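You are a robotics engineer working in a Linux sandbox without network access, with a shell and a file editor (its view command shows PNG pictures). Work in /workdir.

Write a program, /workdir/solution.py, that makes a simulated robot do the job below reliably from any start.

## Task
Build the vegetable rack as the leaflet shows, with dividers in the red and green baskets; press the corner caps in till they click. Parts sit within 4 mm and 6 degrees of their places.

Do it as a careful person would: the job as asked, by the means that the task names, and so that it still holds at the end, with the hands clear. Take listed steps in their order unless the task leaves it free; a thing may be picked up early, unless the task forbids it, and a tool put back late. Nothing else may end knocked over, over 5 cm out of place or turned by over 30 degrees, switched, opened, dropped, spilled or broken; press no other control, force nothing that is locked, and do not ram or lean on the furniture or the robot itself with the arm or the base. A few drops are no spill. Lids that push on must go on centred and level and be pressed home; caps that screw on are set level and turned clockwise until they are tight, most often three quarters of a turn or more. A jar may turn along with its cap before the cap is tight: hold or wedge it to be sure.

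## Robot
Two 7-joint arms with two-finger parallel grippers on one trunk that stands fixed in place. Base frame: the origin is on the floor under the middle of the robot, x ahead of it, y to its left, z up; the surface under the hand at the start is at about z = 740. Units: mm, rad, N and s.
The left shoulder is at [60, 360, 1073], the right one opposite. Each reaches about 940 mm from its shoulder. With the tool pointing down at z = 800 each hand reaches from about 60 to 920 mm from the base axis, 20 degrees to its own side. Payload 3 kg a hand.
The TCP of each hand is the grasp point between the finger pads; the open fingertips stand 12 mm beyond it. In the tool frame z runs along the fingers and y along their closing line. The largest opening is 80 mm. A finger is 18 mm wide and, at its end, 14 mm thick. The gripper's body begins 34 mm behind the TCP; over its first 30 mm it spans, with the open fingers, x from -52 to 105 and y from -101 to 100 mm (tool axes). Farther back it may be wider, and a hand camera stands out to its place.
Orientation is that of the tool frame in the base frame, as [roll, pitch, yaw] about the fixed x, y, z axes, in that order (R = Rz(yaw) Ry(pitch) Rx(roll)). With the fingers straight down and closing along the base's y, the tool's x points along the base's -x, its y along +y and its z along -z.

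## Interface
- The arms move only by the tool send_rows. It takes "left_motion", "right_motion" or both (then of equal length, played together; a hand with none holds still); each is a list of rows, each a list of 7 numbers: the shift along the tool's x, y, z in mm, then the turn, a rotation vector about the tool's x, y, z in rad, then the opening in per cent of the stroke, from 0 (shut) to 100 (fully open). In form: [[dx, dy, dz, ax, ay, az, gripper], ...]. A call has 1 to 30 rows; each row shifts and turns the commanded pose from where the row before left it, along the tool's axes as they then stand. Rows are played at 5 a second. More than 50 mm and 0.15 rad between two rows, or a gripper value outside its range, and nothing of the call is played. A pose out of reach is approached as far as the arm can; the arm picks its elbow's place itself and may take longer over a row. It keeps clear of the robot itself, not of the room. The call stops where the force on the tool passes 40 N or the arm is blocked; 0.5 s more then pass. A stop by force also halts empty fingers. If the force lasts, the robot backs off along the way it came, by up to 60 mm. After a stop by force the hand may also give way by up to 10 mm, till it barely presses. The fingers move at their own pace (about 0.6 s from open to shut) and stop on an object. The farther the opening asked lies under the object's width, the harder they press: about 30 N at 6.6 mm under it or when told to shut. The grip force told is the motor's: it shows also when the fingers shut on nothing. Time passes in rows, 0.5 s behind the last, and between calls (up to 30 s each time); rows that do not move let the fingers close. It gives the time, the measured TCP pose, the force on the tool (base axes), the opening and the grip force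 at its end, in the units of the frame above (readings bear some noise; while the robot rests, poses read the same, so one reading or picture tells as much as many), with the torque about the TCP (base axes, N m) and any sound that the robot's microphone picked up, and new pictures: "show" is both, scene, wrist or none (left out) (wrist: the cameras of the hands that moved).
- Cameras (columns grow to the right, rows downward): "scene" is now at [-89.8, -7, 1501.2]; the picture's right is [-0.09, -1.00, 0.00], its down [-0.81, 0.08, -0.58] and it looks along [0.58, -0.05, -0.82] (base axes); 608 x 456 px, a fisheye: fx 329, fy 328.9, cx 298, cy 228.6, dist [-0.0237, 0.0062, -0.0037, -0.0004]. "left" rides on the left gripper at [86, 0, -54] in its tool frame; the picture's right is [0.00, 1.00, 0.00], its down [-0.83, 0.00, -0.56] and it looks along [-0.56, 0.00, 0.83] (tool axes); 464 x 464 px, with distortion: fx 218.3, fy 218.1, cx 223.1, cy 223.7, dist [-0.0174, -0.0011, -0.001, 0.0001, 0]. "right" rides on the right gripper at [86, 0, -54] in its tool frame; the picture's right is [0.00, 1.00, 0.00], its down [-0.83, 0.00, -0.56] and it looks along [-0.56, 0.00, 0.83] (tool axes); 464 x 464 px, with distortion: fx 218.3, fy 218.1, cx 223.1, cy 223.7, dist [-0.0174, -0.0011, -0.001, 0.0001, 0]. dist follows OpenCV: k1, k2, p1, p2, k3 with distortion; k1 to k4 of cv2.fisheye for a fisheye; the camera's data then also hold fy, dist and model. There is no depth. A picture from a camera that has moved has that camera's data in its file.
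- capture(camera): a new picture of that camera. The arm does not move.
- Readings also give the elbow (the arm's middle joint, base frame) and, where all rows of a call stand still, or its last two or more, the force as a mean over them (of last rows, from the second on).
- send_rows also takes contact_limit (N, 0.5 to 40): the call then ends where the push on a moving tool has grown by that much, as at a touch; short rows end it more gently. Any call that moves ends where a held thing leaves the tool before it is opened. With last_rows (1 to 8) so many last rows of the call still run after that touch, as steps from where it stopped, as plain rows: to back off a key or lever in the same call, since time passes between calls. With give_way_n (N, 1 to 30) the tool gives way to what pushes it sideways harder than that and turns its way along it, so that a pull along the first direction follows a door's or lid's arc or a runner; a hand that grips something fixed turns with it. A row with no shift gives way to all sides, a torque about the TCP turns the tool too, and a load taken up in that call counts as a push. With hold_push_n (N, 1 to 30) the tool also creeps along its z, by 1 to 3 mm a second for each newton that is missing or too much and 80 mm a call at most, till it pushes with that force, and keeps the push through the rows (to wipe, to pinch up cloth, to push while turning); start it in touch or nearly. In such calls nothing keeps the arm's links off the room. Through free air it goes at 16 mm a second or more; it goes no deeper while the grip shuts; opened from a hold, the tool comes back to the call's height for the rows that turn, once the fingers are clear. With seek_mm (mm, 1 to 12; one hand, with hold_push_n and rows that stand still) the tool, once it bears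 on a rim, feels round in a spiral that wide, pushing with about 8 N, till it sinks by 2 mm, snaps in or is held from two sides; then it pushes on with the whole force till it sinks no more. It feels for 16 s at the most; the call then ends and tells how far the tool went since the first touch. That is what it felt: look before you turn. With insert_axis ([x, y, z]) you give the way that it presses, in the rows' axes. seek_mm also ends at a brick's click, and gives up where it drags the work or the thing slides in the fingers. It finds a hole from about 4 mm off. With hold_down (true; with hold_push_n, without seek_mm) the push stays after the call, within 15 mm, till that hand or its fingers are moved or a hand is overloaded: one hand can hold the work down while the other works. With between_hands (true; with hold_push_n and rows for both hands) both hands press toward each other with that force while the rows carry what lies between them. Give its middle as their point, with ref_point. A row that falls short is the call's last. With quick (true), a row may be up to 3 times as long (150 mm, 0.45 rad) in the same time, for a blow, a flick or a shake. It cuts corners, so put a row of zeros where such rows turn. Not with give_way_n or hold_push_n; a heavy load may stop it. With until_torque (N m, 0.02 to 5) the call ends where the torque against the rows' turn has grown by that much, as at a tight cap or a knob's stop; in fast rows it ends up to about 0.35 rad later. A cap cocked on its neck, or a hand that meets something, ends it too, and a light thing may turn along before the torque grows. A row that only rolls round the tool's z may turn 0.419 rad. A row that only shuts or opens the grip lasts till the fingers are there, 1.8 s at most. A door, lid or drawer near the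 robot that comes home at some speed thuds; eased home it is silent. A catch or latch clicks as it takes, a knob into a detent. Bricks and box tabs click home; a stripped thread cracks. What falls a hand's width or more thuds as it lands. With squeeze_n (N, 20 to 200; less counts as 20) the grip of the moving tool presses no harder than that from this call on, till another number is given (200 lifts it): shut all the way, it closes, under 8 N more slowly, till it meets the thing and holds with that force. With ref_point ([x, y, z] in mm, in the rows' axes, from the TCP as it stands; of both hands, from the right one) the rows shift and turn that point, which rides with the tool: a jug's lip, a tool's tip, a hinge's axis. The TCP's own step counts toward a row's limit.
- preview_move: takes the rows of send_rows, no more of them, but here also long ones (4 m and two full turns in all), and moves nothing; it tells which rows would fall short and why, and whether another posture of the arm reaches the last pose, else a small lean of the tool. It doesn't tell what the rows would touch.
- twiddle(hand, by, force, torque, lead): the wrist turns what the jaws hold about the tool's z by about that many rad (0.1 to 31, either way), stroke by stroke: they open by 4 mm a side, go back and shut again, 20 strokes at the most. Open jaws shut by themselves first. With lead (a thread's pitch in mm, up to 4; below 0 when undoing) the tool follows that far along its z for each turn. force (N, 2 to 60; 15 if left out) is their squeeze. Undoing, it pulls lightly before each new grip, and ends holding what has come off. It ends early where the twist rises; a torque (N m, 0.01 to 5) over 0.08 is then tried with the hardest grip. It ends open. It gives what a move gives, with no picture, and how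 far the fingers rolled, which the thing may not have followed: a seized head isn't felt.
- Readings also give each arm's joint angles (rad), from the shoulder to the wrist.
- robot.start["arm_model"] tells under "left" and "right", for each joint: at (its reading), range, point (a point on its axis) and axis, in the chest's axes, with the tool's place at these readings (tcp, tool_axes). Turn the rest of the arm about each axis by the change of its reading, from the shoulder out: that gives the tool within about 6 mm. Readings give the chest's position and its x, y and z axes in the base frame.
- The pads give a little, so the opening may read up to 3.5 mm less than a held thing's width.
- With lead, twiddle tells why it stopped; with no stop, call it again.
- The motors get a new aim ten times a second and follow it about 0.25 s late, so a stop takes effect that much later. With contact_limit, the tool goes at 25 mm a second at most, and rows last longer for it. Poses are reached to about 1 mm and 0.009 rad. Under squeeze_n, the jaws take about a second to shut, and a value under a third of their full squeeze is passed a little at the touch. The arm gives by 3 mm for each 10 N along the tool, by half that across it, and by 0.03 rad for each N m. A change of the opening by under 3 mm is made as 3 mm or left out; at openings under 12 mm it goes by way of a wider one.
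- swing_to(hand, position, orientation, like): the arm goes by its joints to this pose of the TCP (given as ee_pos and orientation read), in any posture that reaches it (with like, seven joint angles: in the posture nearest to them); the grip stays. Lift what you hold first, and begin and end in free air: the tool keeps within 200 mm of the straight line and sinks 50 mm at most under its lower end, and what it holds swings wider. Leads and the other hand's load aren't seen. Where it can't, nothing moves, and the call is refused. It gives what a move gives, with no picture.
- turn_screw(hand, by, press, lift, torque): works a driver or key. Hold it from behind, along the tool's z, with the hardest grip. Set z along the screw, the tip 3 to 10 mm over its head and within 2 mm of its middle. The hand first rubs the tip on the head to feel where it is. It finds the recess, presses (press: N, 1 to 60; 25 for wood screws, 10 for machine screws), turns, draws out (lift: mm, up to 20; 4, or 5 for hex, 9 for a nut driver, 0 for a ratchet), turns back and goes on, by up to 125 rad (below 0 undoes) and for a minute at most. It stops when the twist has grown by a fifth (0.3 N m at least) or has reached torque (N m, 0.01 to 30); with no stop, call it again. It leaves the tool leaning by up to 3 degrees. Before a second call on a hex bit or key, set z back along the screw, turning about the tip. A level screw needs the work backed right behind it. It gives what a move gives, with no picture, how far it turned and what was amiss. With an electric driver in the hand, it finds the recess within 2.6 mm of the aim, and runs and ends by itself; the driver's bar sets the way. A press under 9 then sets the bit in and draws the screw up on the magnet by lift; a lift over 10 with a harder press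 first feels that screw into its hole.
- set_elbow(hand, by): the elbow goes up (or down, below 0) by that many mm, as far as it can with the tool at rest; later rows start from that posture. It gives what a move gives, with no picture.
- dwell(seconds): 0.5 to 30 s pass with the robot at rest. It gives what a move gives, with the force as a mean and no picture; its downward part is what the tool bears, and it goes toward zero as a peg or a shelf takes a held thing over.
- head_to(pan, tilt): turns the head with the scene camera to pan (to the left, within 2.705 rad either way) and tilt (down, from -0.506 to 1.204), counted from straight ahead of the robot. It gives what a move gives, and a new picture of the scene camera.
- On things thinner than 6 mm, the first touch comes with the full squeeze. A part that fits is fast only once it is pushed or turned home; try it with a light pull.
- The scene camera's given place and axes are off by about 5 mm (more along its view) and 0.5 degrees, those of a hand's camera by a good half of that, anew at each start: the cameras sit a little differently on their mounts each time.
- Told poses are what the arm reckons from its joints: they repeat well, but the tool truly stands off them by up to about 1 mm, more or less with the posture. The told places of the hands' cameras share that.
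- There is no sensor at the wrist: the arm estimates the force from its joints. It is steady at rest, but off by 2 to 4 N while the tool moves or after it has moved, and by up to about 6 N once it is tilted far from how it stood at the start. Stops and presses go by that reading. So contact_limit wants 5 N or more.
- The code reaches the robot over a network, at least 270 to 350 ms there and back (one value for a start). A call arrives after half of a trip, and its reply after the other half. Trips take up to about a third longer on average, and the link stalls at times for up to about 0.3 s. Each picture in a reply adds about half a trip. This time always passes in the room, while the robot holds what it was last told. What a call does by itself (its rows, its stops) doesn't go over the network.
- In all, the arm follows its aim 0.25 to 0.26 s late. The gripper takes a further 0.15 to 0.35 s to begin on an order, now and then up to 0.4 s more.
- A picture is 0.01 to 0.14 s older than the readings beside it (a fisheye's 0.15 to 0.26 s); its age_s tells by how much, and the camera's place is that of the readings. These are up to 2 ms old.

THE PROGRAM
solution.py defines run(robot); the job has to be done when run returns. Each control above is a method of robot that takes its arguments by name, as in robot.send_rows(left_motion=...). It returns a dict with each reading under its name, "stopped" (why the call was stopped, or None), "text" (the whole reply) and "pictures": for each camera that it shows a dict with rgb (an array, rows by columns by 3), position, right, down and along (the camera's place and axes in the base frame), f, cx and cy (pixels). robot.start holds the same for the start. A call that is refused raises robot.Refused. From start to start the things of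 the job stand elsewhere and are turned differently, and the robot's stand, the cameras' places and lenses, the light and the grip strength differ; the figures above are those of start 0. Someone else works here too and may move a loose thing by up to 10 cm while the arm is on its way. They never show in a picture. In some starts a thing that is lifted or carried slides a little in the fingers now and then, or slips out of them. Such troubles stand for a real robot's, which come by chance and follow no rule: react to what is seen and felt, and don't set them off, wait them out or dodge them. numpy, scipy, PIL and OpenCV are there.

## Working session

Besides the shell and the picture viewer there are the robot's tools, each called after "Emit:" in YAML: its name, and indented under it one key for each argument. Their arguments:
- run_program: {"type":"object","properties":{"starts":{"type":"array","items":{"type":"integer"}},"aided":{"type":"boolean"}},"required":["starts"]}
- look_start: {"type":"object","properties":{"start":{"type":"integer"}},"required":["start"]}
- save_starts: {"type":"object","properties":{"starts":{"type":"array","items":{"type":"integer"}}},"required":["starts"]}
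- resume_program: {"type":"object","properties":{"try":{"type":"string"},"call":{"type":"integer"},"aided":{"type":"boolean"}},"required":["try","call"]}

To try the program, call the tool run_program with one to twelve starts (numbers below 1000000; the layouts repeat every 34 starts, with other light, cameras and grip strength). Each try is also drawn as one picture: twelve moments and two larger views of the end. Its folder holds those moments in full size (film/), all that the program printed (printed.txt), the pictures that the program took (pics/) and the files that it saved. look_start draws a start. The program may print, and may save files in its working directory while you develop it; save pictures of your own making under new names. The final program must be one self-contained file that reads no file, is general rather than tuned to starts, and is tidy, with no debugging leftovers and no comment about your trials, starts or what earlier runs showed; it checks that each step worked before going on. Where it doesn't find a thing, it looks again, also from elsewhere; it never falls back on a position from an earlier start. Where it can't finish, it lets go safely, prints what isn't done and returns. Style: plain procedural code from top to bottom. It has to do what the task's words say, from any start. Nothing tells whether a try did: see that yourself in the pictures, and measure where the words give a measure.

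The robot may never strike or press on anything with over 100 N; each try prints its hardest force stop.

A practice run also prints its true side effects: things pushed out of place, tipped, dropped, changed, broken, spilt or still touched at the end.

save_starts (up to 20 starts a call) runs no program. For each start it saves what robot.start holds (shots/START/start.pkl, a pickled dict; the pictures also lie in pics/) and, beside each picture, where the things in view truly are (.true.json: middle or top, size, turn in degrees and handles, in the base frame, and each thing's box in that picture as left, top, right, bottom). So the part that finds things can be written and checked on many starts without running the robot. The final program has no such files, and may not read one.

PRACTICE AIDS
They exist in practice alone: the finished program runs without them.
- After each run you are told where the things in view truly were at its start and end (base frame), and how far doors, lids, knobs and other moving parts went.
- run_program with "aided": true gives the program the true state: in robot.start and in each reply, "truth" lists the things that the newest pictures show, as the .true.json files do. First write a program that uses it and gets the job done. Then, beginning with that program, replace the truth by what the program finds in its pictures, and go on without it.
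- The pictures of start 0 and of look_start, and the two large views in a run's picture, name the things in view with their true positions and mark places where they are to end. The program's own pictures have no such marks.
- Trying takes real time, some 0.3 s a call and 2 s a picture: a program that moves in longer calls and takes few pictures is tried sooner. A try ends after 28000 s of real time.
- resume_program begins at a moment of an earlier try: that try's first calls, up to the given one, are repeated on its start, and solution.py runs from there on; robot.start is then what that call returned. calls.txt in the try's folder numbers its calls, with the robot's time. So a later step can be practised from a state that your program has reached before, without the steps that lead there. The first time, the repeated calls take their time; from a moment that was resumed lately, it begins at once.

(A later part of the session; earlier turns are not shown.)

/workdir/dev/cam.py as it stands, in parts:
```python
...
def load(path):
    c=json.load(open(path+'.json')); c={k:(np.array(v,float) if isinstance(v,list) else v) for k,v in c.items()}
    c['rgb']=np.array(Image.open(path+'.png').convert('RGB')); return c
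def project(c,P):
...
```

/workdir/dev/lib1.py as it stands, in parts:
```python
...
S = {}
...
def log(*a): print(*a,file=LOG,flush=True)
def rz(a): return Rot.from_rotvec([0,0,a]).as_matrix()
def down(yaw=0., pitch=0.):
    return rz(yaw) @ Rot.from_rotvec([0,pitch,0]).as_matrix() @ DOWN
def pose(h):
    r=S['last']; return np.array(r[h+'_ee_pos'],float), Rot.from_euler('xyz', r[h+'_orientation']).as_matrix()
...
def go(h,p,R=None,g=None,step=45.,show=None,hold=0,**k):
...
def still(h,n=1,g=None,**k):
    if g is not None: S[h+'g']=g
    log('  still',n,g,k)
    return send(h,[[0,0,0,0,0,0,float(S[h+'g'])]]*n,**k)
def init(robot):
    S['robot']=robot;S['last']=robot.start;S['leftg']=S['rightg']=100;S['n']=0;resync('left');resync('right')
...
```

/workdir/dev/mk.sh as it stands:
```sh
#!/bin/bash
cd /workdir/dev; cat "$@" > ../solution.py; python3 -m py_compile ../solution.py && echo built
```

View /workdir/v/a.png

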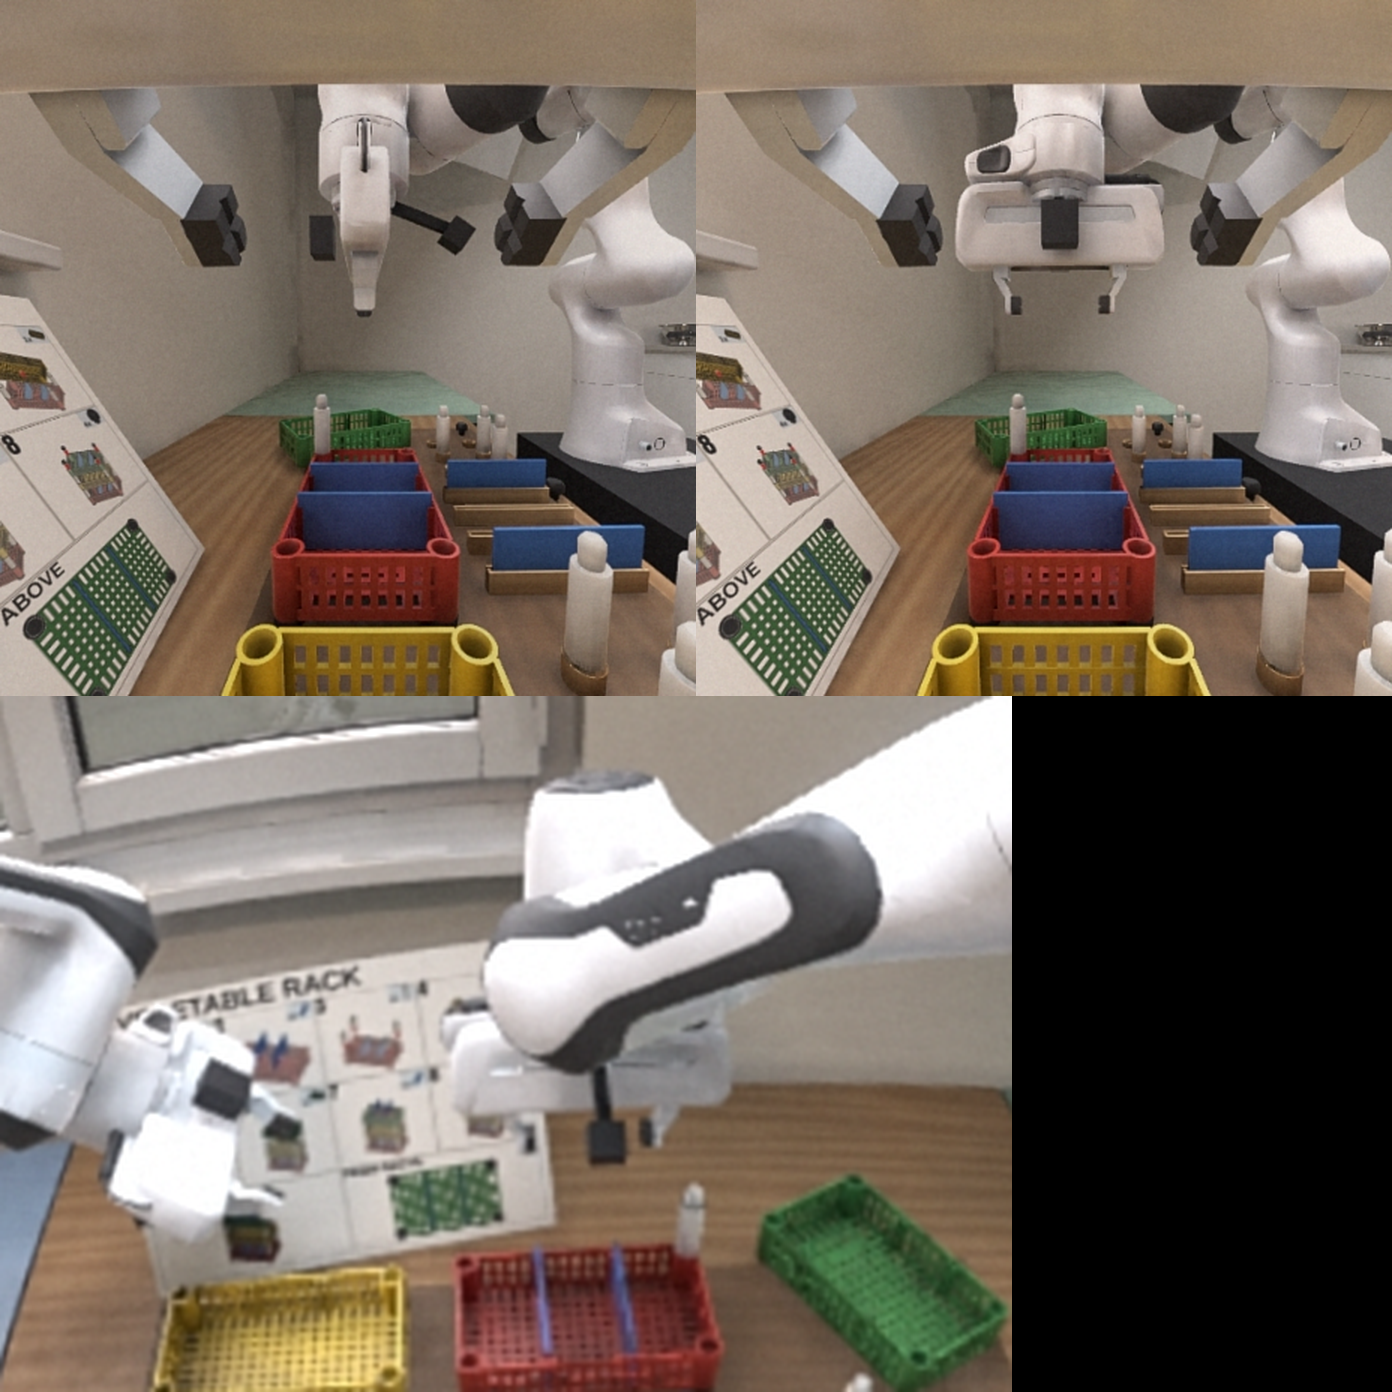

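```bash
cd /workdir/dev && cat > t3.py <<'EOF'
from cam import *
import collections
import matplotlib
EOF
python3 t3.py; cat > t3.py <<'EOF'
from cam import *
import collections
def truth(i):
    T={}
    for c in ['scene','left','right']:
        for t in json.load(open(f'../shots/{i}/pics/000_{c}.true.json'))['things']: T[(t['name'],tuple(t['centre']))]=t
    T=list(T.values()); d=np.mean([t['centre'] for t in T if 'divider' in t['name']],0)
    T.append(dict(name='red rack basket',centre=[d[0]+170,d[1],785],yaw=-90)); return T
if __name__=='__main__':
  D=collections.defaultdict(list)
  for i in range(34):
    T=truth(i); red=np.array(T[-1]['centre'])
    for cn in ('scene','left','right'):
        c=load(f'../shots/{i}/pics/000_{cn}'); im=c['rgb'].astype(float)
        def samp(name,P):
            uv=np.round(project(c,P)).astype(int); ok=(uv[:,0]>2)&(uv[:,1]>2)&(uv[:,0]<im.shape[1]-3)&(uv[:,1]<(453 if cn=='scene' else 280))&((P-c['position'])@c['along']>50)
            if ok.mean()>.7: D[name,cn=='scene'].append(np.median(im[uv[ok,1],uv[ok,0]],0))
        g=np.random.default_rng(0)
        for t in T:
            C=np.array(t['centre'],float)
            if 'basket' in t['name'] and 'rack' in t['name']: samp(t['name'][:3],C+g.uniform(-45,45,(200,3))*[1,1,0]-[0,0,15])
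            if 'post' in t['name']: samp('post',C+g.uniform(-3,3,(50,3))*[1,1,8])
            if 'cap' in t['name']: samp('cap',C+[0,0,5]+g.uniform(-3,3,(50,3)))
            if 'divider' in t['name']: samp('div',C+[0,0,20]+g.uniform(-1,1,(50,3))*[50,.5,5])
        samp('board',red*[1,1,0]+[-235,0,752]+g.uniform(-1,1,(200,3))*[8,380,0])
        samp('table',red*[1,1,0]+[180,-200,740]+g.uniform(-1,1,(200,3))*[30,100,0])
  for k in sorted(D):
    a=np.array(D[k]); hsv=cv2.cvtColor((a/255).astype(np.float32)[None],cv2.COLOR_RGB2HSV)[0]; hsv[:,0]=(hsv[:,0]+60)%360-60
    l=np.log(a+5); 
    f=lambda v:np.round(np.percentile(v,[0,5,50,95,100]),2)
    print(k,len(a),'H',f(hsv[:,0]).astype(int),'S',f(hsv[:,1]),'V',(f(hsv[:,2])*255).astype(int))
EOF
python3 t3.py
```

```text
('board', False) 5 H [23 24 29 33 34] S [0.27 0.28 0.33 0.4  0.41] V [114 119 137 165 170]
('board', True) 34 H [23 25 28 33 35] S [0.2  0.26 0.35 0.43 0.46] V [ 86  89 117 137 153]
('cap', False) 39 H [-30   0  55 205 217] S [0.01 0.02 0.07 0.46 0.73] V [ 43  51  86 124 160]
('cap', True) 68 H [  0  12  32 202 290] S [0.02 0.03 0.18 0.43 0.55] V [ 12  28  58 119 186]
('div', False) 104 H [186 210 217 222 225] S [0.15 0.31 0.54 0.63 0.66] V [ 79  86 140 229 244]
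('div', True) 136 H [-60  -4 218 246 282] S [0.03 0.07 0.23 0.4  0.55] V [ 71  76 114 173 191]
('gre', False) 35 H [103 103 113 121 124] S [0.33 0.38 0.43 0.49 0.5 ] V [ 94 102 127 158 181]
('gre', True) 34 H [ 99 101 107 121 126] S [0.42 0.44 0.48 0.51 0.54] V [ 66  68  89 112 124]
('post', False) 167 H [-60  13  43 127 185] S [0.   0.   0.08 0.22 0.28] V [122 145 206 255 255]
('post', True) 272 H [ 19  26  34  66 168] S [0.02 0.05 0.19 0.33 0.48] V [ 89 102 150 186 224]
('red', False) 62 H [2 2 4 6 7] S [0.38 0.45 0.61 0.68 0.7 ] V [145 155 204 242 247]
('red', True) 34 H [0 3 4 7 7] S [0.4  0.42 0.58 0.67 0.69] V [117 127 168 196 219]
('table', False) 43 H [ 26  28  31 109 113] S [0.37 0.38 0.47 0.56 0.59] V [ 91  99 153 193 196]
('table', True) 34 H [ 26  28  30 103 108] S [0.34 0.42 0.49 0.54 0.58] V [ 73  81 119 142 160]
('yel', False) 34 H [40 42 48 61 69] S [0.24 0.3  0.56 0.71 0.73] V [140 153 211 255 255]
('yel', True) 34 H [40 40 43 49 50] S [0.39 0.44 0.59 0.69 0.72] V [117 119 165 214 226]Traceback (most recent call last):
  File "/workdir/dev/t3.py", line 3, in <module>
    import matplotlib
ModuleNotFoundError: No module named 'matplotlib'
```

```bash
cd /workdir/dev && df -h . | tail -1 && cat > e5.py <<'EOF'
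D=down()
REC=[]
W={}
def A(*a): return np.array(a,float)
def note(tag):
    r=S['last']; REC.append(dict(tag=tag,n=S['n'],cams={c:p['position'] for c,p in r['pictures'].items()},**{k:v for k,v in r.items() if k not in('pictures','text','arm_model')}))
    pickle.dump(REC,open('rec.pkl','wb'))
def find(name,near):
    T=[t for t in S['last']['truth'] if name in t['name']]
    return min(T,key=lambda t:np.linalg.norm(A(*t['centre'])-near)) if T else None
def inhand(h,name,tag):
    p,R=pose(h); t=find(name,p)
    if t: log('INHAND',tag,name,np.round(R.T@(A(*t['centre'])-p),1),t['yaw'],t['tilt'],'w',S['last'][h+'_gripper_width'])
def park(h):
    p,_=S[h+'c']; go(h,[max(p[0],400),p[1],max(p[2],1000)]); go(h,[430,430 if h=='left' else -430,1100],D,g=100)
def divider(h,y,y2,top):
    x=W['x']-170;y+=W['y'];y2+=W['y'];x2=W['x']
    go(h,[max(x,400),y,top+90],D,g=30);go(h,[x,y,850],D,show='wrist');note('pre divider')
    go(h,[x,y,820],D);go(h,[x,y,798],D,step=10)
    still(h,1,g=0)
    go(h,[x,y,top+80],D,step=25)
    go(h,[x2,y2,top+80],D);go(h,[x2,y2,top+52],D,step=10,show='wrist',hold=1);note('hover divider');inhand(h,'divider','hover')
    go(h,[x2,y2,top-5],D,step=5,contact_limit=8);log('SEAT divider',round(pose(h)[0][2]-top,1))
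    still(h,1,g=30); go(h,[x2,y2,top+90],D)
def post(h,x,y,x2,y2,top):
    x+=W['x'];x2+=W['x'];y+=W['y'];y2+=W['y']
    go(h,[x,y,S[h+'c'][0][2]],D,g=55)
    go(h,[x,y,875],D,show='wrist');note('pre post');go(h,[x,y,824],D,step=10)
    still(h,1,g=0)
    go(h,[x,y,top+170],D,step=35)
    go(h,[x2,y2,top+170],D);go(h,[x2,y2,top+90],D);go(h,[x2,y2,top+80],D,step=5,hold=1,show='wrist');note('hover post');inhand(h,'post','hover')
    go(h,[x2,y2,top+45],D,step=5,contact_limit=8);log('SEAT post',round(pose(h)[0][2]-top,1))
    still(h,1,g=55); go(h,[x2,y2,top+170],D)
def basket(h,top,name):
    sg=1 if h=='right' else -1; yaw2=sg*np.pi/2; t=W[name]
    for k in range(2):
        yaw=(np.radians(t['yaw'])-sg*1.2+np.pi/2)%np.pi-np.pi/2+sg*1.2
        p=A(*t['centre'][:2],0)+rz(yaw)@A(0,sg*66.2,0); R=down(yaw);R2=down(yaw2)
        go(h,p+[0,0,max(1000,S[h+'c'][0][2])],R,g=40); go(h,p+[0,0,890],R,show='wrist');note('pre '+name)
        t2=find(name,p) or t
        if t2['centre']==t['centre']: break
        log('MOVED',name,t['centre'],t['yaw'],t2['centre'],t2['yaw']); t=t2
    go(h,p+[0,0,t['centre'][2]+13],R,step=10)
    still(h,1,g=0)
    go(h,p+[0,0,top+150],R,step=25)
    q=A(W['x']-66.2,W['y'],0)
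    go(h,q+[0,0,top+150],R2,step=30);go(h,q+[0,0,top+126],R2,step=5,hold=1,show='wrist');note('hover '+name);inhand(h,name,'hover')
    go(h,q+[0,0,top+90],R2,step=3,contact_limit=8);log('SEAT',name,round(pose(h)[0][2]-top,1))
    still(h,1,g=40); go(h,q+[0,0,top+200],R2,show='wrist');note('after '+name)
def cap(h,t,x2,y2,top):
    x,y,z=t['centre'];x2+=W['x'];y2+=W['y']
    if np.hypot(x-60,y-360)<270 or t['tilt'] or (abs(x-W['x'])<130 and abs(y-W['y'])<240): return
    go(h,[max(x,400),y,1100],D,g=55);go(h,[max(x,400),y,820],D)
    go(h,[x,y,810],D,show='wrist');note('pre cap');t2=find('cap',A(x,y,z))
    if t2['centre']!=t['centre']: log('MOVED cap',t['centre'],t2['centre']);go(h,[max(x,400),y,810],D);go(h,[max(x,400),y,1100],D);return
    go(h,[x,y,z+13],D,step=10)
    still(h,1,g=0)
    go(h,[x,y,800],D);go(h,[max(x,400),y,810],D);go(h,[max(x,400),y,1100],D)
    go(h,[x2,y2,1100],D);go(h,[x2,y2,top+45],D);go(h,[x2,y2,top+32],D,step=5,hold=1,show='wrist');note('hover cap');inhand(h,'cap','hover')
    go(h,[x2,y2,top+5],D,step=3,contact_limit=6);log('SEAT cap',round(pose(h)[0][2]-top,1))
    p=S[h+'c'][0]
    go(h,p-[0,0,10],D,step=2,hold=1)
    go(h,p,D);still(h,1,g=55);go(h,[x2,y2,1100],D)
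def run(robot):
    init(robot); r='right';l='left'; T=robot.start['truth']
    d=np.mean([t['centre'] for t in T if 'divider' in t['name']],0); W['x'],W['y']=d[0]+170,d[1]; X,Y=W['x'],W['y']
    for n in('yellow','green'): W[n]=find(n,d)
    caps=[t for t in T if 'cap' in t['name']]
    park(l);park(r)
    S['last']=robot.head_to(pan=0.,tilt=0.9);note('scene')
    for h,sg in((l,1),(r,-1)):
        go(h,[X-60,Y+sg*260,1060],down(0,0.3),show='wrist');note('over')
        go(h,[X,Y,880],D,show='wrist');note('cal')
        go(h,[X,Y,880],down(-sg*np.pi/2),show='wrist');note('cal')
        go(h,[X+20,Y,880],down(0,0.5),show='wrist');note('cal')
        if h==l: park(h)
    go(r,[X,Y,950],D)
    divider(r,-25,-36.3,810);divider(r,25,36.3,810)
    post(r,-135,-150,58,-103,810);post(r,-205,-150,-58,-103,810);park(r)
    go(l,[400,Y+280,1000]);post(l,-135,215,58,103,810);post(l,-135,150,-58,103,810)
    basket(l,810,'yellow')
    post(l,-205,150,58,103,920);post(l,-205,215,-58,103,920);park(l)
    post(r,-135,-215,58,-103,920);post(r,-205,-215,-58,-103,920)
    basket(r,920,'green')
    divider(r,-75,-36.3,1030);divider(r,75,36.3,1030);park(r)
    for t,c in zip(caps,(58,-58)): cap(l,t,c,103,1030)
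    park(l)
EOF
./mk.sh lib1.py e5.py
```

```text
/dev/vda        252G  1.5G   80G   2% /
built
```

Emit:
run_program:
  starts: [1,2,6,10,11,14]
  aided: true

```text
start 1: the program ran to its end; ended at 416 s after 209 calls; force stops 0; side effects: none; picture: runs/008_start1/film.png
truly, at the start (base frame, mm): yellow rack basket middle [620.0, 295.0, 777.0], turned -90.0 degrees; green rack basket middle [691.0, -297.0, 777.0], turned -145.0 degrees; rack post middle [485.0, 170.0, 800.0], turned -90.0 degrees; rack post middle [485.0, 235.0, 800.0], turned -90.0 degrees; rack post middle [415.0, 170.0, 800.0], turned -90.0 degrees; rack post middle [415.0, 235.0, 800.0], turned -90.0 degrees; rack post middle [485.0, -130.0, 800.0], turned -90.0 degrees; rack post middle [485.0, -195.0, 800.0], turned -90.0 degrees; rack post middle [415.0, -130.0, 800.0], turned -90.0 degrees; rack post middle [415.0, -195.0, 800.0], turned -90.0 degrees; basket divider middle [450.0, 95.0, 780.0], turned -90.0 degrees; basket divider middle [450.0, 45.0, 780.0], turned -90.0 degrees; basket divider middle [450.0, -5.0, 780.0], turned -90.0 degrees; basket divider middle [450.0, -55.0, 780.0], turned -90.0 degrees; corner cap middle [352.0, 235.0, 753.0], turned 114.0 degrees; corner cap middle [485.0, 374.0, 765.0], turned 70.0 degrees
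truly, at the end (base frame, mm): yellow rack basket middle [620.0, 20.0, 895.0], turned -90.0 degrees; green rack basket middle [620.0, 20.0, 1005.0], turned -90.0 degrees; rack post middle [562.0, 123.0, 840.0], turned -90.0 degrees; rack post middle [562.0, 123.0, 950.0], turned -90.0 degrees; rack post middle [678.0, -83.0, 840.0], turned -90.0 degrees; rack post middle [678.0, -83.0, 950.0], turned -90.0 degrees; rack post middle [562.0, -83.0, 840.0], turned -90.0 degrees; rack post middle [562.0, -83.0, 950.0], turned -90.0 degrees; basket divider middle [619.0, 56.0, 1012.0], turned -90.0 degrees; basket divider middle [620.0, 56.0, 792.0], turned -90.0 degrees; basket divider middle [620.0, -17.0, 792.0], turned -90.0 degrees; basket divider middle [619.0, -16.0, 1012.0], turned -90.0 degrees; corner cap middle [678.0, 123.0, 1032.0], turned 115.0 degrees; corner cap middle [562.0, 123.0, 1032.0], turned 70.0 degrees; corner cap middle [465.0, -341.0, 765.0], turned -40.0 degrees; corner cap middle [408.0, -90.0, 765.0], turned 180.0 degrees

start 2: the program ran to its end; ended at 394 s after 209 calls; force stops 0; side effects: none; picture: runs/008_start2/film.png
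truly, at the start (base frame, mm): yellow rack basket middle [569.0, 272.0, 777.0], turned -78.0 degrees; green rack basket middle [583.0, -366.0, 777.0], turned 93.0 degrees; rack post middle [435.0, 120.0, 800.0], turned -90.0 degrees; rack post middle [435.0, 185.0, 800.0], turned -90.0 degrees; rack post middle [365.0, 120.0, 800.0], turned -90.0 degrees; rack post middle [365.0, 185.0, 800.0], turned -90.0 degrees; rack post middle [435.0, -180.0, 800.0], turned -90.0 degrees; rack post middle [435.0, -245.0, 800.0], turned -90.0 degrees; rack post middle [365.0, -180.0, 800.0], turned -90.0 degrees; rack post middle [365.0, -245.0, 800.0], turned -90.0 degrees; basket divider middle [400.0, 45.0, 780.0], turned -90.0 degrees; basket divider middle [400.0, -5.0, 780.0], turned -90.0 degrees; basket divider middle [400.0, -55.0, 780.0], turned -90.0 degrees; basket divider middle [400.0, -105.0, 780.0], turned -90.0 degrees; corner cap middle [391.0, 304.0, 765.0], turned -131.0 degrees; corner cap middle [403.0, 248.0, 765.0], turned 132.0 degrees
truly, at the end (base frame, mm): yellow rack basket middle [570.0, -30.0, 895.0], turned -90.0 degrees; green rack basket middle [570.0, -31.0, 1005.0], turned 90.0 degrees; rack post middle [511.0, 73.0, 840.0], turned -89.0 degrees; rack post middle [512.0, 72.0, 950.0], turned -90.0 degrees; rack post middle [628.0, -133.0, 840.0], turned -90.0 degrees; rack post middle [629.0, -133.0, 950.0], turned -90.0 degrees; rack post middle [512.0, -133.0, 840.0], turned -90.0 degrees; rack post middle [513.0, -134.0, 950.0], turned -90.0 degrees; basket divider middle [570.0, 5.0, 1012.0], turned -90.0 degrees; basket divider middle [570.0, 6.0, 792.0], turned -90.0 degrees; basket divider middle [570.0, -67.0, 792.0], turned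 -90.0 degrees; basket divider middle [570.0, -67.0, 1012.0], turned -90.0 degrees; corner cap middle [628.0, 73.0, 1032.0], turned -130.0 degrees; corner cap middle [512.0, 72.0, 1032.0], turned 126.0 degrees; corner cap middle [424.0, -376.0, 765.0], turned 55.0 degrees; corner cap middle [550.0, -185.0, 765.0], turned -106.0 degrees

start 6: the program ran to its end; ended at 378 s after 198 calls; force stops 1, the hardest at 45 N; side effects: none; picture: runs/008_start6/film.png
truly, at the start (base frame, mm): yellow rack basket middle [645.0, 225.0, 777.0], turned -99.0 degrees; green rack basket middle [680.0, -418.0, 777.0], turned -50.0 degrees; rack post middle [485.0, 70.0, 800.0], turned -90.0 degrees; rack post middle [485.0, 135.0, 800.0], turned -90.0 degrees; rack post middle [415.0, 70.0, 800.0], turned -90.0 degrees; rack post middle [415.0, 135.0, 800.0], turned -90.0 degrees; rack post middle [485.0, -230.0, 800.0], turned -90.0 degrees; rack post middle [485.0, -295.0, 800.0], turned -90.0 degrees; rack post middle [415.0, -230.0, 800.0], turned -90.0 degrees; rack post middle [415.0, -295.0, 800.0], turned -90.0 degrees; basket divider middle [450.0, -5.0, 780.0], turned -90.0 degrees; basket divider middle [450.0, -55.0, 780.0], turned -90.0 degrees; basket divider middle [450.0, -105.0, 780.0], turned -90.0 degrees; basket divider middle [450.0, -155.0, 780.0], turned -90.0 degrees; corner cap middle [372.0, 154.0, 765.0], turned -1.0 degrees; corner cap middle [439.0, 309.0, 765.0], turned 63.0 degrees
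truly, at the end (base frame, mm): yellow rack basket middle [647.0, 225.0, 777.0], turned -99.0 degrees; green rack basket middle [626.0, -86.0, 870.0], turned -95.0 degrees; rack post middle [484.0, 70.0, 800.0], turned -90.0 degrees; rack post middle [485.0, 135.0, 800.0], turned -90.0 degrees; rack post middle [415.0, 70.0, 800.0], turned -90.0 degrees; rack post middle [403.0, 137.0, 803.0], turned -101.0 degrees; rack post middle [678.0, -185.0, 841.0], turned -93.0 degrees; rack post middle [656.0, -1068.0, 751.0], turned 91.0 degrees; rack post middle [562.0, -185.0, 841.0], turned -79.0 degrees; rack post middle [446.0, -255.0, 763.0], turned 172.0 degrees; basket divider middle [599.0, -17.0, 851.0], turned -139.0 degrees; basket divider middle [620.0, -43.0, 792.0], turned -90.0 degrees; basket divider middle [620.0, -114.0, 792.0], turned -90.0 degrees; basket divider middle [622.0, -120.0, 892.0], turned -91.0 degrees; corner cap middle [371.0, 154.0, 765.0], turned -1.0 degrees; corner cap middle [438.0, 309.0, 765.0], turned 63.0 degrees

start 10: the program ran to its end; ended at 373 s after 193 calls; force stops 0; side effects: none; picture: runs/008_start10/film.png
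truly, at the start (base frame, mm): yellow rack basket middle [548.0, 374.0, 777.0], turned 77.0 degrees; green rack basket middle [606.0, -233.0, 777.0], turned 57.0 degrees; rack post middle [385.0, 220.0, 800.0], turned -90.0 degrees; rack post middle [385.0, 285.0, 800.0], turned -90.0 degrees; rack post middle [315.0, 220.0, 800.0], turned -90.0 degrees; rack post middle [315.0, 285.0, 800.0], turned -90.0 degrees; rack post middle [385.0, -80.0, 800.0], turned -90.0 degrees; rack post middle [385.0, -145.0, 800.0], turned -90.0 degrees; rack post middle [315.0, -80.0, 800.0], turned -90.0 degrees; rack post middle [315.0, -145.0, 800.0], turned -90.0 degrees; basket divider middle [350.0, 145.0, 780.0], turned -90.0 degrees; basket divider middle [350.0, 95.0, 780.0], turned -90.0 degrees; basket divider middle [350.0, 45.0, 780.0], turned -90.0 degrees; basket divider middle [350.0, -5.0, 780.0], turned -90.0 degrees; corner cap middle [303.0, 433.0, 765.0], turned 85.0 degrees; corner cap middle [399.0, 408.0, 765.0], turned -78.0 degrees
truly, at the end (base frame, mm): yellow rack basket middle [520.0, 70.0, 895.0], turned 90.0 degrees; green rack basket middle [520.0, 70.0, 1005.0], turned 90.0 degrees; rack post middle [462.0, 173.0, 840.0], turned -89.0 degrees; rack post middle [462.0, 173.0, 950.0], turned -92.0 degrees; rack post middle [578.0, -33.0, 840.0], turned -90.0 degrees; rack post middle [578.0, -33.0, 950.0], turned -102.0 degrees; rack post middle [462.0, -33.0, 840.0], turned -91.0 degrees; rack post middle [462.0, -33.0, 950.0], turned -94.0 degrees; basket divider middle [519.0, 105.0, 1012.0], turned -90.0 degrees; basket divider middle [520.0, 106.0, 792.0], turned -90.0 degrees; basket divider middle [520.0, 34.0, 792.0], turned -90.0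 degrees; basket divider middle [351.0, -5.0, 780.0], turned -90.0 degrees; corner cap middle [303.0, 433.0, 765.0], turned 85.0 degrees; corner cap middle [462.0, 173.0, 1032.0], turned -78.0 degrees; corner cap middle [364.0, -41.0, 765.0], turned 78.0 degrees; corner cap middle [391.0, -263.0, 765.0], turned -78.0 degrees

start 11: the program ran to its end; ended at 413 s after 209 calls; force stops 0; side effects: none; picture: runs/008_start11/film.png
truly, at the start (base frame, mm): yellow rack basket middle [570.0, 295.0, 777.0], turned -90.0 degrees; green rack basket middle [640.0, -308.0, 777.0], turned -134.0 degrees; rack post middle [435.0, 170.0, 800.0], turned -90.0 degrees; rack post middle [435.0, 235.0, 800.0], turned -90.0 degrees; rack post middle [365.0, 170.0, 800.0], turned -90.0 degrees; rack post middle [365.0, 235.0, 800.0], turned -90.0 degrees; rack post middle [435.0, -130.0, 800.0], turned -90.0 degrees; rack post middle [435.0, -195.0, 800.0], turned -90.0 degrees; rack post middle [365.0, -130.0, 800.0], turned -90.0 degrees; rack post middle [365.0, -195.0, 800.0], turned -90.0 degrees; basket divider middle [400.0, 95.0, 780.0], turned -90.0 degrees; basket divider middle [400.0, 45.0, 780.0], turned -90.0 degrees; basket divider middle [400.0, -5.0, 780.0], turned -90.0 degrees; basket divider middle [400.0, -55.0, 780.0], turned -90.0 degrees; corner cap middle [454.0, 362.0, 765.0], turned -23.0 degrees; corner cap middle [306.0, 67.0, 753.0], turned 37.0 degrees
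truly, at the end (base frame, mm): yellow rack basket middle [571.0, 20.0, 895.0], turned -90.0 degrees; green rack basket middle [570.0, 21.0, 1005.0], turned -90.0 degrees; rack post middle [512.0, 123.0, 840.0], turned -90.0 degrees; rack post middle [513.0, 123.0, 950.0], turned -90.0 degrees; rack post middle [628.0, -83.0, 840.0], turned -90.0 degrees; rack post middle [628.0, -83.0, 950.0], turned -90.0 degrees; rack post middle [513.0, -83.0, 840.0], turned -90.0 degrees; rack post middle [512.0, -83.0, 950.0], turned -90.0 degrees; basket divider middle [570.0, 56.0, 1012.0], turned -90.0 degrees; basket divider middle [571.0, 57.0, 792.0], turned -90.0 degrees; basket divider middle [570.0, -16.0, 792.0], turned -90.0 degrees; basket divider middle [570.0, -16.0, 1012.0], turned -90.0 degrees; corner cap middle [628.0, 124.0, 1032.0], turned -24.0 degrees; corner cap middle [512.0, 124.0, 1032.0], turned 36.0 degrees; corner cap middle [413.0, -349.0, 765.0], turned 90.0 degrees; corner cap middle [437.0, -89.0, 765.0], turned 0.0 degrees

start 14: the program ran to its end; ended at 365 s after 193 calls; force stops 0; side effects: none; picture: runs/008_start14/film.png
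truly, at the start (base frame, mm): yellow rack basket middle [595.0, 357.0, 777.0], turned -83.0 degrees; green rack basket middle [607.0, -312.0, 777.0], turned 58.0 degrees; rack post middle [435.0, 170.0, 800.0], turned -90.0 degrees; rack post middle [435.0, 235.0, 800.0], turned -90.0 degrees; rack post middle [365.0, 170.0, 800.0], turned -90.0 degrees; rack post middle [365.0, 235.0, 800.0], turned -90.0 degrees; rack post middle [435.0, -130.0, 800.0], turned -90.0 degrees; rack post middle [435.0, -195.0, 800.0], turned -90.0 degrees; rack post middle [365.0, -130.0, 800.0], turned -90.0 degrees; rack post middle [365.0, -195.0, 800.0], turned -90.0 degrees; basket divider middle [400.0, 95.0, 780.0], turned -90.0 degrees; basket divider middle [400.0, 45.0, 780.0], turned -90.0 degrees; basket divider middle [400.0, -5.0, 780.0], turned -90.0 degrees; basket divider middle [400.0, -55.0, 780.0], turned -90.0 degrees; corner cap middle [340.0, 275.0, 765.0], turned 174.0 degrees; corner cap middle [305.0, 322.0, 753.0], turned -131.0 degrees
truly, at the end (base frame, mm): yellow rack basket middle [570.0, 20.0, 895.0], turned -90.0 degrees; green rack basket middle [570.0, 20.0, 1005.0], turned 90.0 degrees; rack post middle [512.0, 123.0, 840.0], turned -90.0 degrees; rack post middle [628.0, 123.0, 950.0], turned -90.0 degrees; rack post middle [512.0, 123.0, 950.0], turned -90.0 degrees; rack post middle [628.0, -83.0, 840.0], turned -90.0 degrees; rack post middle [629.0, -83.0, 950.0], turned -90.0 degrees; rack post middle [512.0, -83.0, 840.0], turned -90.0 degrees; rack post middle [512.0, -83.0, 950.0], turned -90.0 degrees; basket divider middle [570.0, 56.0, 1012.0], turned -90.0 degrees; basket divider middle [570.0, 57.0, 792.0], turned -90.0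 degrees; basket divider middle [570.0, -15.0, 792.0], turned -90.0 degrees; basket divider middle [570.0, -16.0, 1012.0], turned -90.0 degrees; corner cap middle [628.0, 123.0, 1032.0], turned 173.0 degrees; corner cap middle [305.0, 322.0, 753.0], turned -131.0 degrees; corner cap middle [617.0, -125.0, 765.0], turned -74.0 degrees
```

```bash
cd /workdir; for d in $(ls -d runs/* | tail -6); do echo == $d; grep -h "INHAND\|MOVED\|SEAT\|heard\|left the\|stopped in" $d/log.txt | grep -v "changed by as much" | sed 's/INHAND hover //; s/^[0-9]* [lr] t.* w /w /' | tr '\n' ';' | sed 's/  */ /g; s/-90.0 0 //g; s/SEAT [a-z]* /S/g' | cut -c1-1500; echo; done
```

```text
== runs/008_start1
divider [-0. -0.1 17.9] w 3.4;S-0.3;divider [-0. -0.4 18. ] w 3.4;S-0.3;post [ 0.1 0.4 24.1] w 21.1;S54.0;post [ 0.4 -0.3 23.4] w 21.1;S65.8;post [-0.9 -0.3 22.4] w 21.1;S52.5;post [-0.6 0.5 24.3] -90.0 1 w 20.9;S54.4;yellow [ 0.6 66.4 13.8] w 2.7;S98.3;post [-1.4 0.4 24.9] w 20.7;S54.5;post [-2.1 -1.1 23.6] -90.0 1 w 20.9;S54.1;post [ 1. 0.1 24.4] w 20.9;S55.0;post [ 1.2 -0.3 23. ] w 21.1;S53.0;green [ -0.6 -65.7 13.5] w 2.7;S97.8;divider [ 1.3 -0.1 17.7] w 3.4;S0.0;divider [ 1.9 0.3 17.8] w 3.4;S-0.1;cap [-2. 0.6 11.8] 115.0 3 w 23.6;S13.8;cap [-0.4 -0.5 13.2] 70.0 0 w 23.5;S15.8;w 23.5 44.9 heard: snap;

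== runs/008_start10
divider [ 0.6 0.2 17.3] w 3.4;S-0.2;divider [ 0.1 -0.3 17.4] w 3.4;S-0.3;post [-0.3 -0.7 23. ] -90.0 1 w 21.1;S53.3;post [-0.1 -0.2 23.9] w 21.1;S53.6;post [-0.1 0.7 23. ] -90.0 1 w 21.1;S53.7;post [-0.9 0.6 24.3] -90.0 1 w 21.1;S53.9;yellow [ 2.3 66.2 12.1] 90.0 0 w 2.7;S96.9;post [ 0.1 0.4 23.1] w 21.1;S52.8;post [-1.1 1.4 23.8] w 21.1;S53.7;post [ 0.5 0.2 23.7] -90.0 1 w 21.1;S53.7;post [ 1.1 0.1 23.3] -90.0 1 w 21.1;S54.1;green [ -0.4 -66.1 13.2] 90.0 0 w 2.7;S97.7;w 0.0 28.1 stopped in row 4 (right hand): the held thing left the tool; the commanded pose is now the measured one;divider [ 0.5 2. 291.3] w 0.0;S-4.2;divider [ 1.4 -0.6 17.7] w 3.4;S-0.1;cap [-1.2 0.2 11.7] -78.0 0 w 23.5;S15.0;w 23.5 35.5 heard: snap;

== runs/008_start11
divider [ 0.4 -0.3 18.4] w 3.4;S0.0;divider [ 0.2 -0.3 17.7] w 3.4;S0.2;post [ 0.8 0.3 23.5] w 21.1;S53.7;post [-0.4 -0.1 23.7] w 21.1;S53.6;post [-0.3 -1. 22.7] w 21.1;S53.4;post [-0. -0.9 24.9] -90.0 1 w 21.1;S54.6;yellow [-0.9 65.5 14.1] w 2.7;S98.9;post [-0.1 -1. 24.4] -90.0 1 w 21.1;S54.7;post [-0.2 -0.9 24.5] -90.0 1 w 21.1;S54.7;post [ 1.3 -0.4 23.7] w 21.1;S53.7;post [-0.2 -0.3 23.5] w 21.1;S54.1;green [ -1.1 -65.7 12.6] w 2.7;S97.8;divider [ 0.4 0.4 18.2] w 3.4;S-0.1;divider [ 0.8 0.4 17.2] w 3.4;S-0.5;cap [-0.4 -0. 12.4] -23.0 0 w 23.8;S15.1;w 23.8 38.3 heard: snap;cap [-1.1 -0.6 12.6] 36.0 0 w 23.5;S15.3;w 23.5 37.7 heard: snap;

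== runs/008_start14
divider [-0. 0.4 18.5] w 3.6;S0.2;divider [ 0.5 0.2 17.1] w 3.6;S-0.3;post [-0.2 -0.5 23.3] -90.0 1 w 21.3;S53.4;post [ 0.9 0.1 23.8] -90.0 1 w 21.3;S53.4;post [-0.6 -0.4 24.1] w 21.3;S53.7;post [ 0.2 -0.6 23.6] w 21.3;S53.7;yellow [-0.9 65.9 12.5] w 2.9;S97.7;post [-0.6 -0.7 23.8] -90.0 1 w 21.3;S54.1;post [-0.1 -0.6 23.6] w 21.3;S53.4;post [ 0.1 -0.2 23.2] -90.0 1 w 21.3;S53.3;post [ 0.4 0.2 23.3] -90.0 1 w 21.3;S53.5;green [ 0.8 -65.8 12.8] 90.0 0 w 2.9;S97.7;divider [ 1. 0.5 18.2] w 3.6;S-0.3;divider [ 1.7 0.4 17.5] w 3.6;S0.1;cap [-0.8 -0.3 11. ] 173.0 0 w 23.9;S14.3;w 23.9 26.7 heard: snap;

== runs/008_start2
divider [-0.3 -0.7 18.3] w 3.6;S0.2;divider [-0. -0.2 16.8] w 3.6;S-0.8;post [ 0.3 0.2 24.5] w 21.2;S54.5;post [-0. -0.5 24. ] w 21.2;S54.4;post [-0.5 0.6 24.6] -90.0 1 w 21.2;S54.3;post [-0.1 0.6 23.8] -90.0 1 w 21.4;S53.5;yellow [ 2.9 66.1 12. ] w 2.9;S96.5;post [-1.5 0.7 23.4] -90.0 1 w 21.2;S53.6;post [-1.1 0.4 23.5] -90.0 1 w 21.2;S53.8;post [-0.3 -0.4 24.1] w 21.4;S54.1;post [-0.8 -0.3 24.2] w 21.2;S54.2;green [ -0.9 -66. 14.4] 90.0 0 w 2.9;S98.9;divider [ 1.1 -0.5 18.8] w 3.6;S0.2;divider [ 0.6 -0.7 18.1] w 3.6;S0.0;cap [-1.8 0.3 11.1] -131.0 0 w 23.5;S14.4;w 23.5 26.2 heard: snap;cap [-2.8 0.5 12.2] 126.0 0 w 23.7;S14.6;w 23.7 26.3 heard: snap;

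== runs/008_start6
divider [ 0.3 0.8 17.2] w 3.4;S-0.9;divider [ 1.5 1.1 17.2] w 3.4;S-0.6;post [ 0.8 0.4 23.9] -90.0 1 w 21.3;S53.4;post [ 0.8 0.5 22.5] -90.0 1 w 21.3;S52.9;post [ -26.5 -189.1 50.2] w 0.0;S31.4;post [108.7 9.2 59. ] w 0.0;S22.9;yellow [302.4 18. 127. ] -99.0 0 w 0.0;S72.5;post [ -26.9 -189.7 158.7] w 0.0;S30.9;post [107.9 8.7 167.7] w 0.0;S21.8;post [ 1.1 0.3 23.9] -90.0 1 w 21.3;S45.2;post [ 0.5 -0.1 23.7] -90.0 2 w 21.3;S45.1;w 44.5 0.0 heard: thud;green [ 0.5 -65.7 12.3] w 3.0;S89.6;divider [ 1.4 1.1 17.3] w 3.4;S-5.5;divider [ 1.6 0.5 16.9] w 3.4;S-6.5;w 44.1 0.1 stops so far: 1, the hardest at 45 N stopped in row 3 (left hand): the force on the tool passed its limit at 45 N (the readings are from after the stop); the commanded pose is now the measured one;cap [367.3 67.1 297.7] -1.0 0 w 0.0;S35.7;MOVED cap [439.0, 309.0, 765.0] [438.0, 309.0, 765.0];
```

```bash
cd /workdir; grep -B8 -A3 "held thing left" runs/008_start10/log.txt | cut -c1-150; echo; grep -B7 "SEAT post 65" runs/008_start1/log.txt | cut -c1-150; echo; awk '/INHAND hover post \[ *-26.5/{exit} {print}' runs/008_start6/log.txt | grep -v err | tail -24 | cut -c1-150; grep -v "^ \|INHAND\|SEAT" runs/008_start6/log.txt | grep " l t" | head -12| cut -c1-150
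```

```text
153 r t 302.7 p [350.   -6.1 819.9] rot [-0.002 -0.004  0.002] F [0.8, -0.2, -0.7] w 23.8 0.1
       err [ 0.  -1.1 -0.1] [-2. -4.  2.]
  go [350.  -5. 798.] {}
154 r t 304.2 p [350.7  -5.8 797.9] rot [-0.002 -0.004 -0.001] F [-2.0, -0.3, 1.6] w 23.8 0.0
       err [ 0.7 -0.8 -0.1] [-2. -4. -1.]
  still 1 0 {}
155 r t 305.9 p [350.7  -5.3 798.1] rot [ 0.002 -0.004  0.002] F [-1.6, 2.1, 0.9] w 3.4 35.3
  go [ 350.   -5. 1110.] {}
156 r t 307.4 p [350.3  -6.1 877.9] rot [ 0.001 -0.004  0.   ] F [1.4, -0.7, -1.4] w 0.0 28.1 stopped in row 4 (right hand): the held thing left the t
       err [ 0.3 -1.1  0. ] [ 1. -4.  0.]
  go [ 520.    33.7 1110. ] {}
157 r t 309.6 p [ 519.7   32.4 1112. ] rot [-0.002 -0.002  0.002] F [0.0, 0.4, -0.7] w 0.0 28.0

  go [562. -83. 890.] {'show': 'wrist'}
56 r t 110.4 p [562.3 -82.7 889.4] rot [-0.001 -0.003 -0.002] F [-0.3, 0.8, 0.4] w 21.1 45.3
       err [ 0.3  0.3 -0.6] [-1. -3. -2.]
INHAND hover post [ 0.4 -0.3 23.4] -90.0 0 w 21.1
  go [562. -83. 855.] {'contact_limit': 8}
57 r t 112.4 p [562.7 -82.7 875.8] rot [-0.001 -0.003 -0.002] F [-1.2, 0.1, 0.8] w 21.1 45.1 stopped in row 5 (right hand): the force on the tool chan
       err [0.7 0.3 0. ] [-1. -3. -2.]
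SEAT post 65.8

  go [ 562. -183.  980.] {}
59 r t 111.4 p [ 562.6 -182.5  979.6] rot [ 0.002 -0.004 -0.002] F [-0.3, 0.5, -0.3] w 44.5 0.0
  go [ 562. -183. 1000.] {}
60 r t 112.3 p [ 562.5 -182.6  999.2] rot [-0.001 -0.004 -0.002] F [-0.6, 1.2, -0.3] w 44.5 0.0
  go [ 430. -430. 1100.] {}
61 r t 114.5 p [ 429.4 -429.1 1099.3] rot [ 0.007 -0.007 -0.   ] F [1.1, 2.1, 0.9] w 80.2 0.1
  go [ 400.  200. 1000.] {}
62 l t 116.7 p [463.8 257.5 954.7] rot [-0.064 -0.072 -0.249] F [-1.3, 0.4, 0.3] w 80.2 0.1
  go [ 485.  135. 1000.] {}
63 l t 118.0 p [530.2 174.5 964.4] rot [-0.063 -0.068 -0.248] F [-1.0, 1.0, 0.8] w 44.1 0.0
  go [485. 135. 875.] {'show': 'wrist'}
64 l t 119.4 p [537.9 165.1 840.2] rot [-0.065 -0.069 -0.249] F [-0.4, -0.5, 0.4] w 44.1 0.1
  go [485. 135. 824.] {}
65 l t 121.5 p [541.1 161.6 790. ] rot [-0.067 -0.07  -0.249] F [-0.9, -1.3, 1.3] w 44.1 0.1
  still 1 0 {}
66 l t 122.9 p [541.1 161.5 790. ] rot [-0.067 -0.07  -0.249] F [-1.2, -1.3, 1.0] w 0.0 19.7
  go [485. 135. 980.] {}
67 l t 124.9 p [531.  173.2 945. ] rot [-0.065 -0.071 -0.249] F [0.0, -0.4, 0.9] w 0.0 18.9
  go [678.  23. 980.] {}
68 l t 126.6 p [690.3  17.6 966.1] rot [-0.064 -0.068 -0.247] F [0.1, 0.1, 0.1] w 0.0 18.8
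  go [678.  23. 900.] {}
69 l t 128.0 p [695.6  12.3 886.1] rot [-0.067 -0.072 -0.248] F [0.2, -0.4, 0.6] w 0.0 18.8
  go [678.  23. 890.] {'show': 'wrist'}
70 l t 129.3 p [696.   11.1 877. ] rot [-0.067 -0.072 -0.248] F [-1.2, -0.2, 0.4] w 0.0 18.0
1 l t 0.9 p [ 478.5   79.1 1057.7] rot [ 0. -0. -0.] F [0.0, 0.1, -0.1] w 80.2 0.1
2 l t 3.2 p [ 428.7  430.  1099.1] rot [-0.005 -0.002 -0.002] F [-0.5, -0.6, 0.9] w 80.2 0.3
5 l t 9.5 p [ 559.4  180.2 1059.9] rot [0.002 0.3   0.   ] F [-0.7, 0.2, 1.0] w 80.2 0.2
6 l t 12.0 p [619.5 -79.7 880.2] rot [-0.001  0.004 -0.004] F [-0.8, -0.3, 0.3] w 80.2 0.1
7 l t 15.3 p [620.2 -80.1 880. ] rot [ 1.000e-03 -4.000e-03 -1.577e+00] F [-0.4, -0.7, 0.5] w 80.2 0.2
8 l t 18.5 p [635.9 -79.4 879.6] rot [-0.002  0.432 -0.255] F [0.4, -0.5, 0.5] w 80.2 0.1 left hand out of reach, approached as far as the arm can: ro
9 l t 20.1 p [628.4 -70.4 989. ] rot [-0.004  0.428 -0.255] F [-0.5, -0.5, -0.9] w 80.2 0.1 left hand out of reach, approached as far as the arm can: 
10 l t 24.0 p [ 544.3  481.2 1044.5] rot [-0.068 -0.065 -0.25 ] F [0.2, -1.0, 0.3] w 80.2 0.0
62 l t 116.7 p [463.8 257.5 954.7] rot [-0.064 -0.072 -0.249] F [-1.3, 0.4, 0.3] w 80.2 0.1
63 l t 118.0 p [530.2 174.5 964.4] rot [-0.063 -0.068 -0.248] F [-1.0, 1.0, 0.8] w 44.1 0.0
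64 l t 119.4 p [537.9 165.1 840.2] rot [-0.065 -0.069 -0.249] F [-0.4, -0.5, 0.4] w 44.1 0.1
65 l t 121.5 p [541.1 161.6 790. ] rot [-0.067 -0.07  -0.249] F [-0.9, -1.3, 1.3] w 44.1 0.1
```

```bash
cd /workdir/dev && cat > t4.py <<'EOF'
from cam import *
def side(path,C,r,z0,z1,s=12):
    c=load(path); C=np.array(C,float); d=C[:2]-c['position'][:2]; d/=np.linalg.norm(d); e=np.array([-d[1],d[0],0])
    Z,U=np.meshgrid(np.arange(z1,z0,-1/s),np.arange(-r,r,1/s),indexing='ij')
    P=np.r_[C[:2],0]+U[...,None]*e+Z[...,None]*[0,0,1]
    uv=project(c,P).astype(np.float32); im=cv2.remap(c['rgb'],uv[...,0],uv[...,1],cv2.INTER_CUBIC)
    im=(255*(im/255)**.7).astype(np.uint8)
    for z in range(int(z0),int(z1)):
        if z%2==0: cv2.line(im,(0,int((z1-z)*s)),(30 if z%10==0 else 10,int((z1-z)*s)),(255,0,0))
    for u in range(-r,r,2): cv2.line(im,(int((u+r)*s),0),(int((u+r)*s),30 if u%10==0 else 10),(255,0,0))
    return im
p='../runs/004_start0/pics/'
ims=[side(p+'022_left',[384,305],20,740,800),side(p+'022_left',[276,280],20,740,800),side('../runs/007_start0/pics/130_left',[385,70],20,800,860),side('../runs/007_start0/pics/130_left',[385,70],20,740,800)]
Image.fromarray(np.hstack(ims)).save('../v/a.png')
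EOF
python3 t4.py
```

```text
(no output)
```

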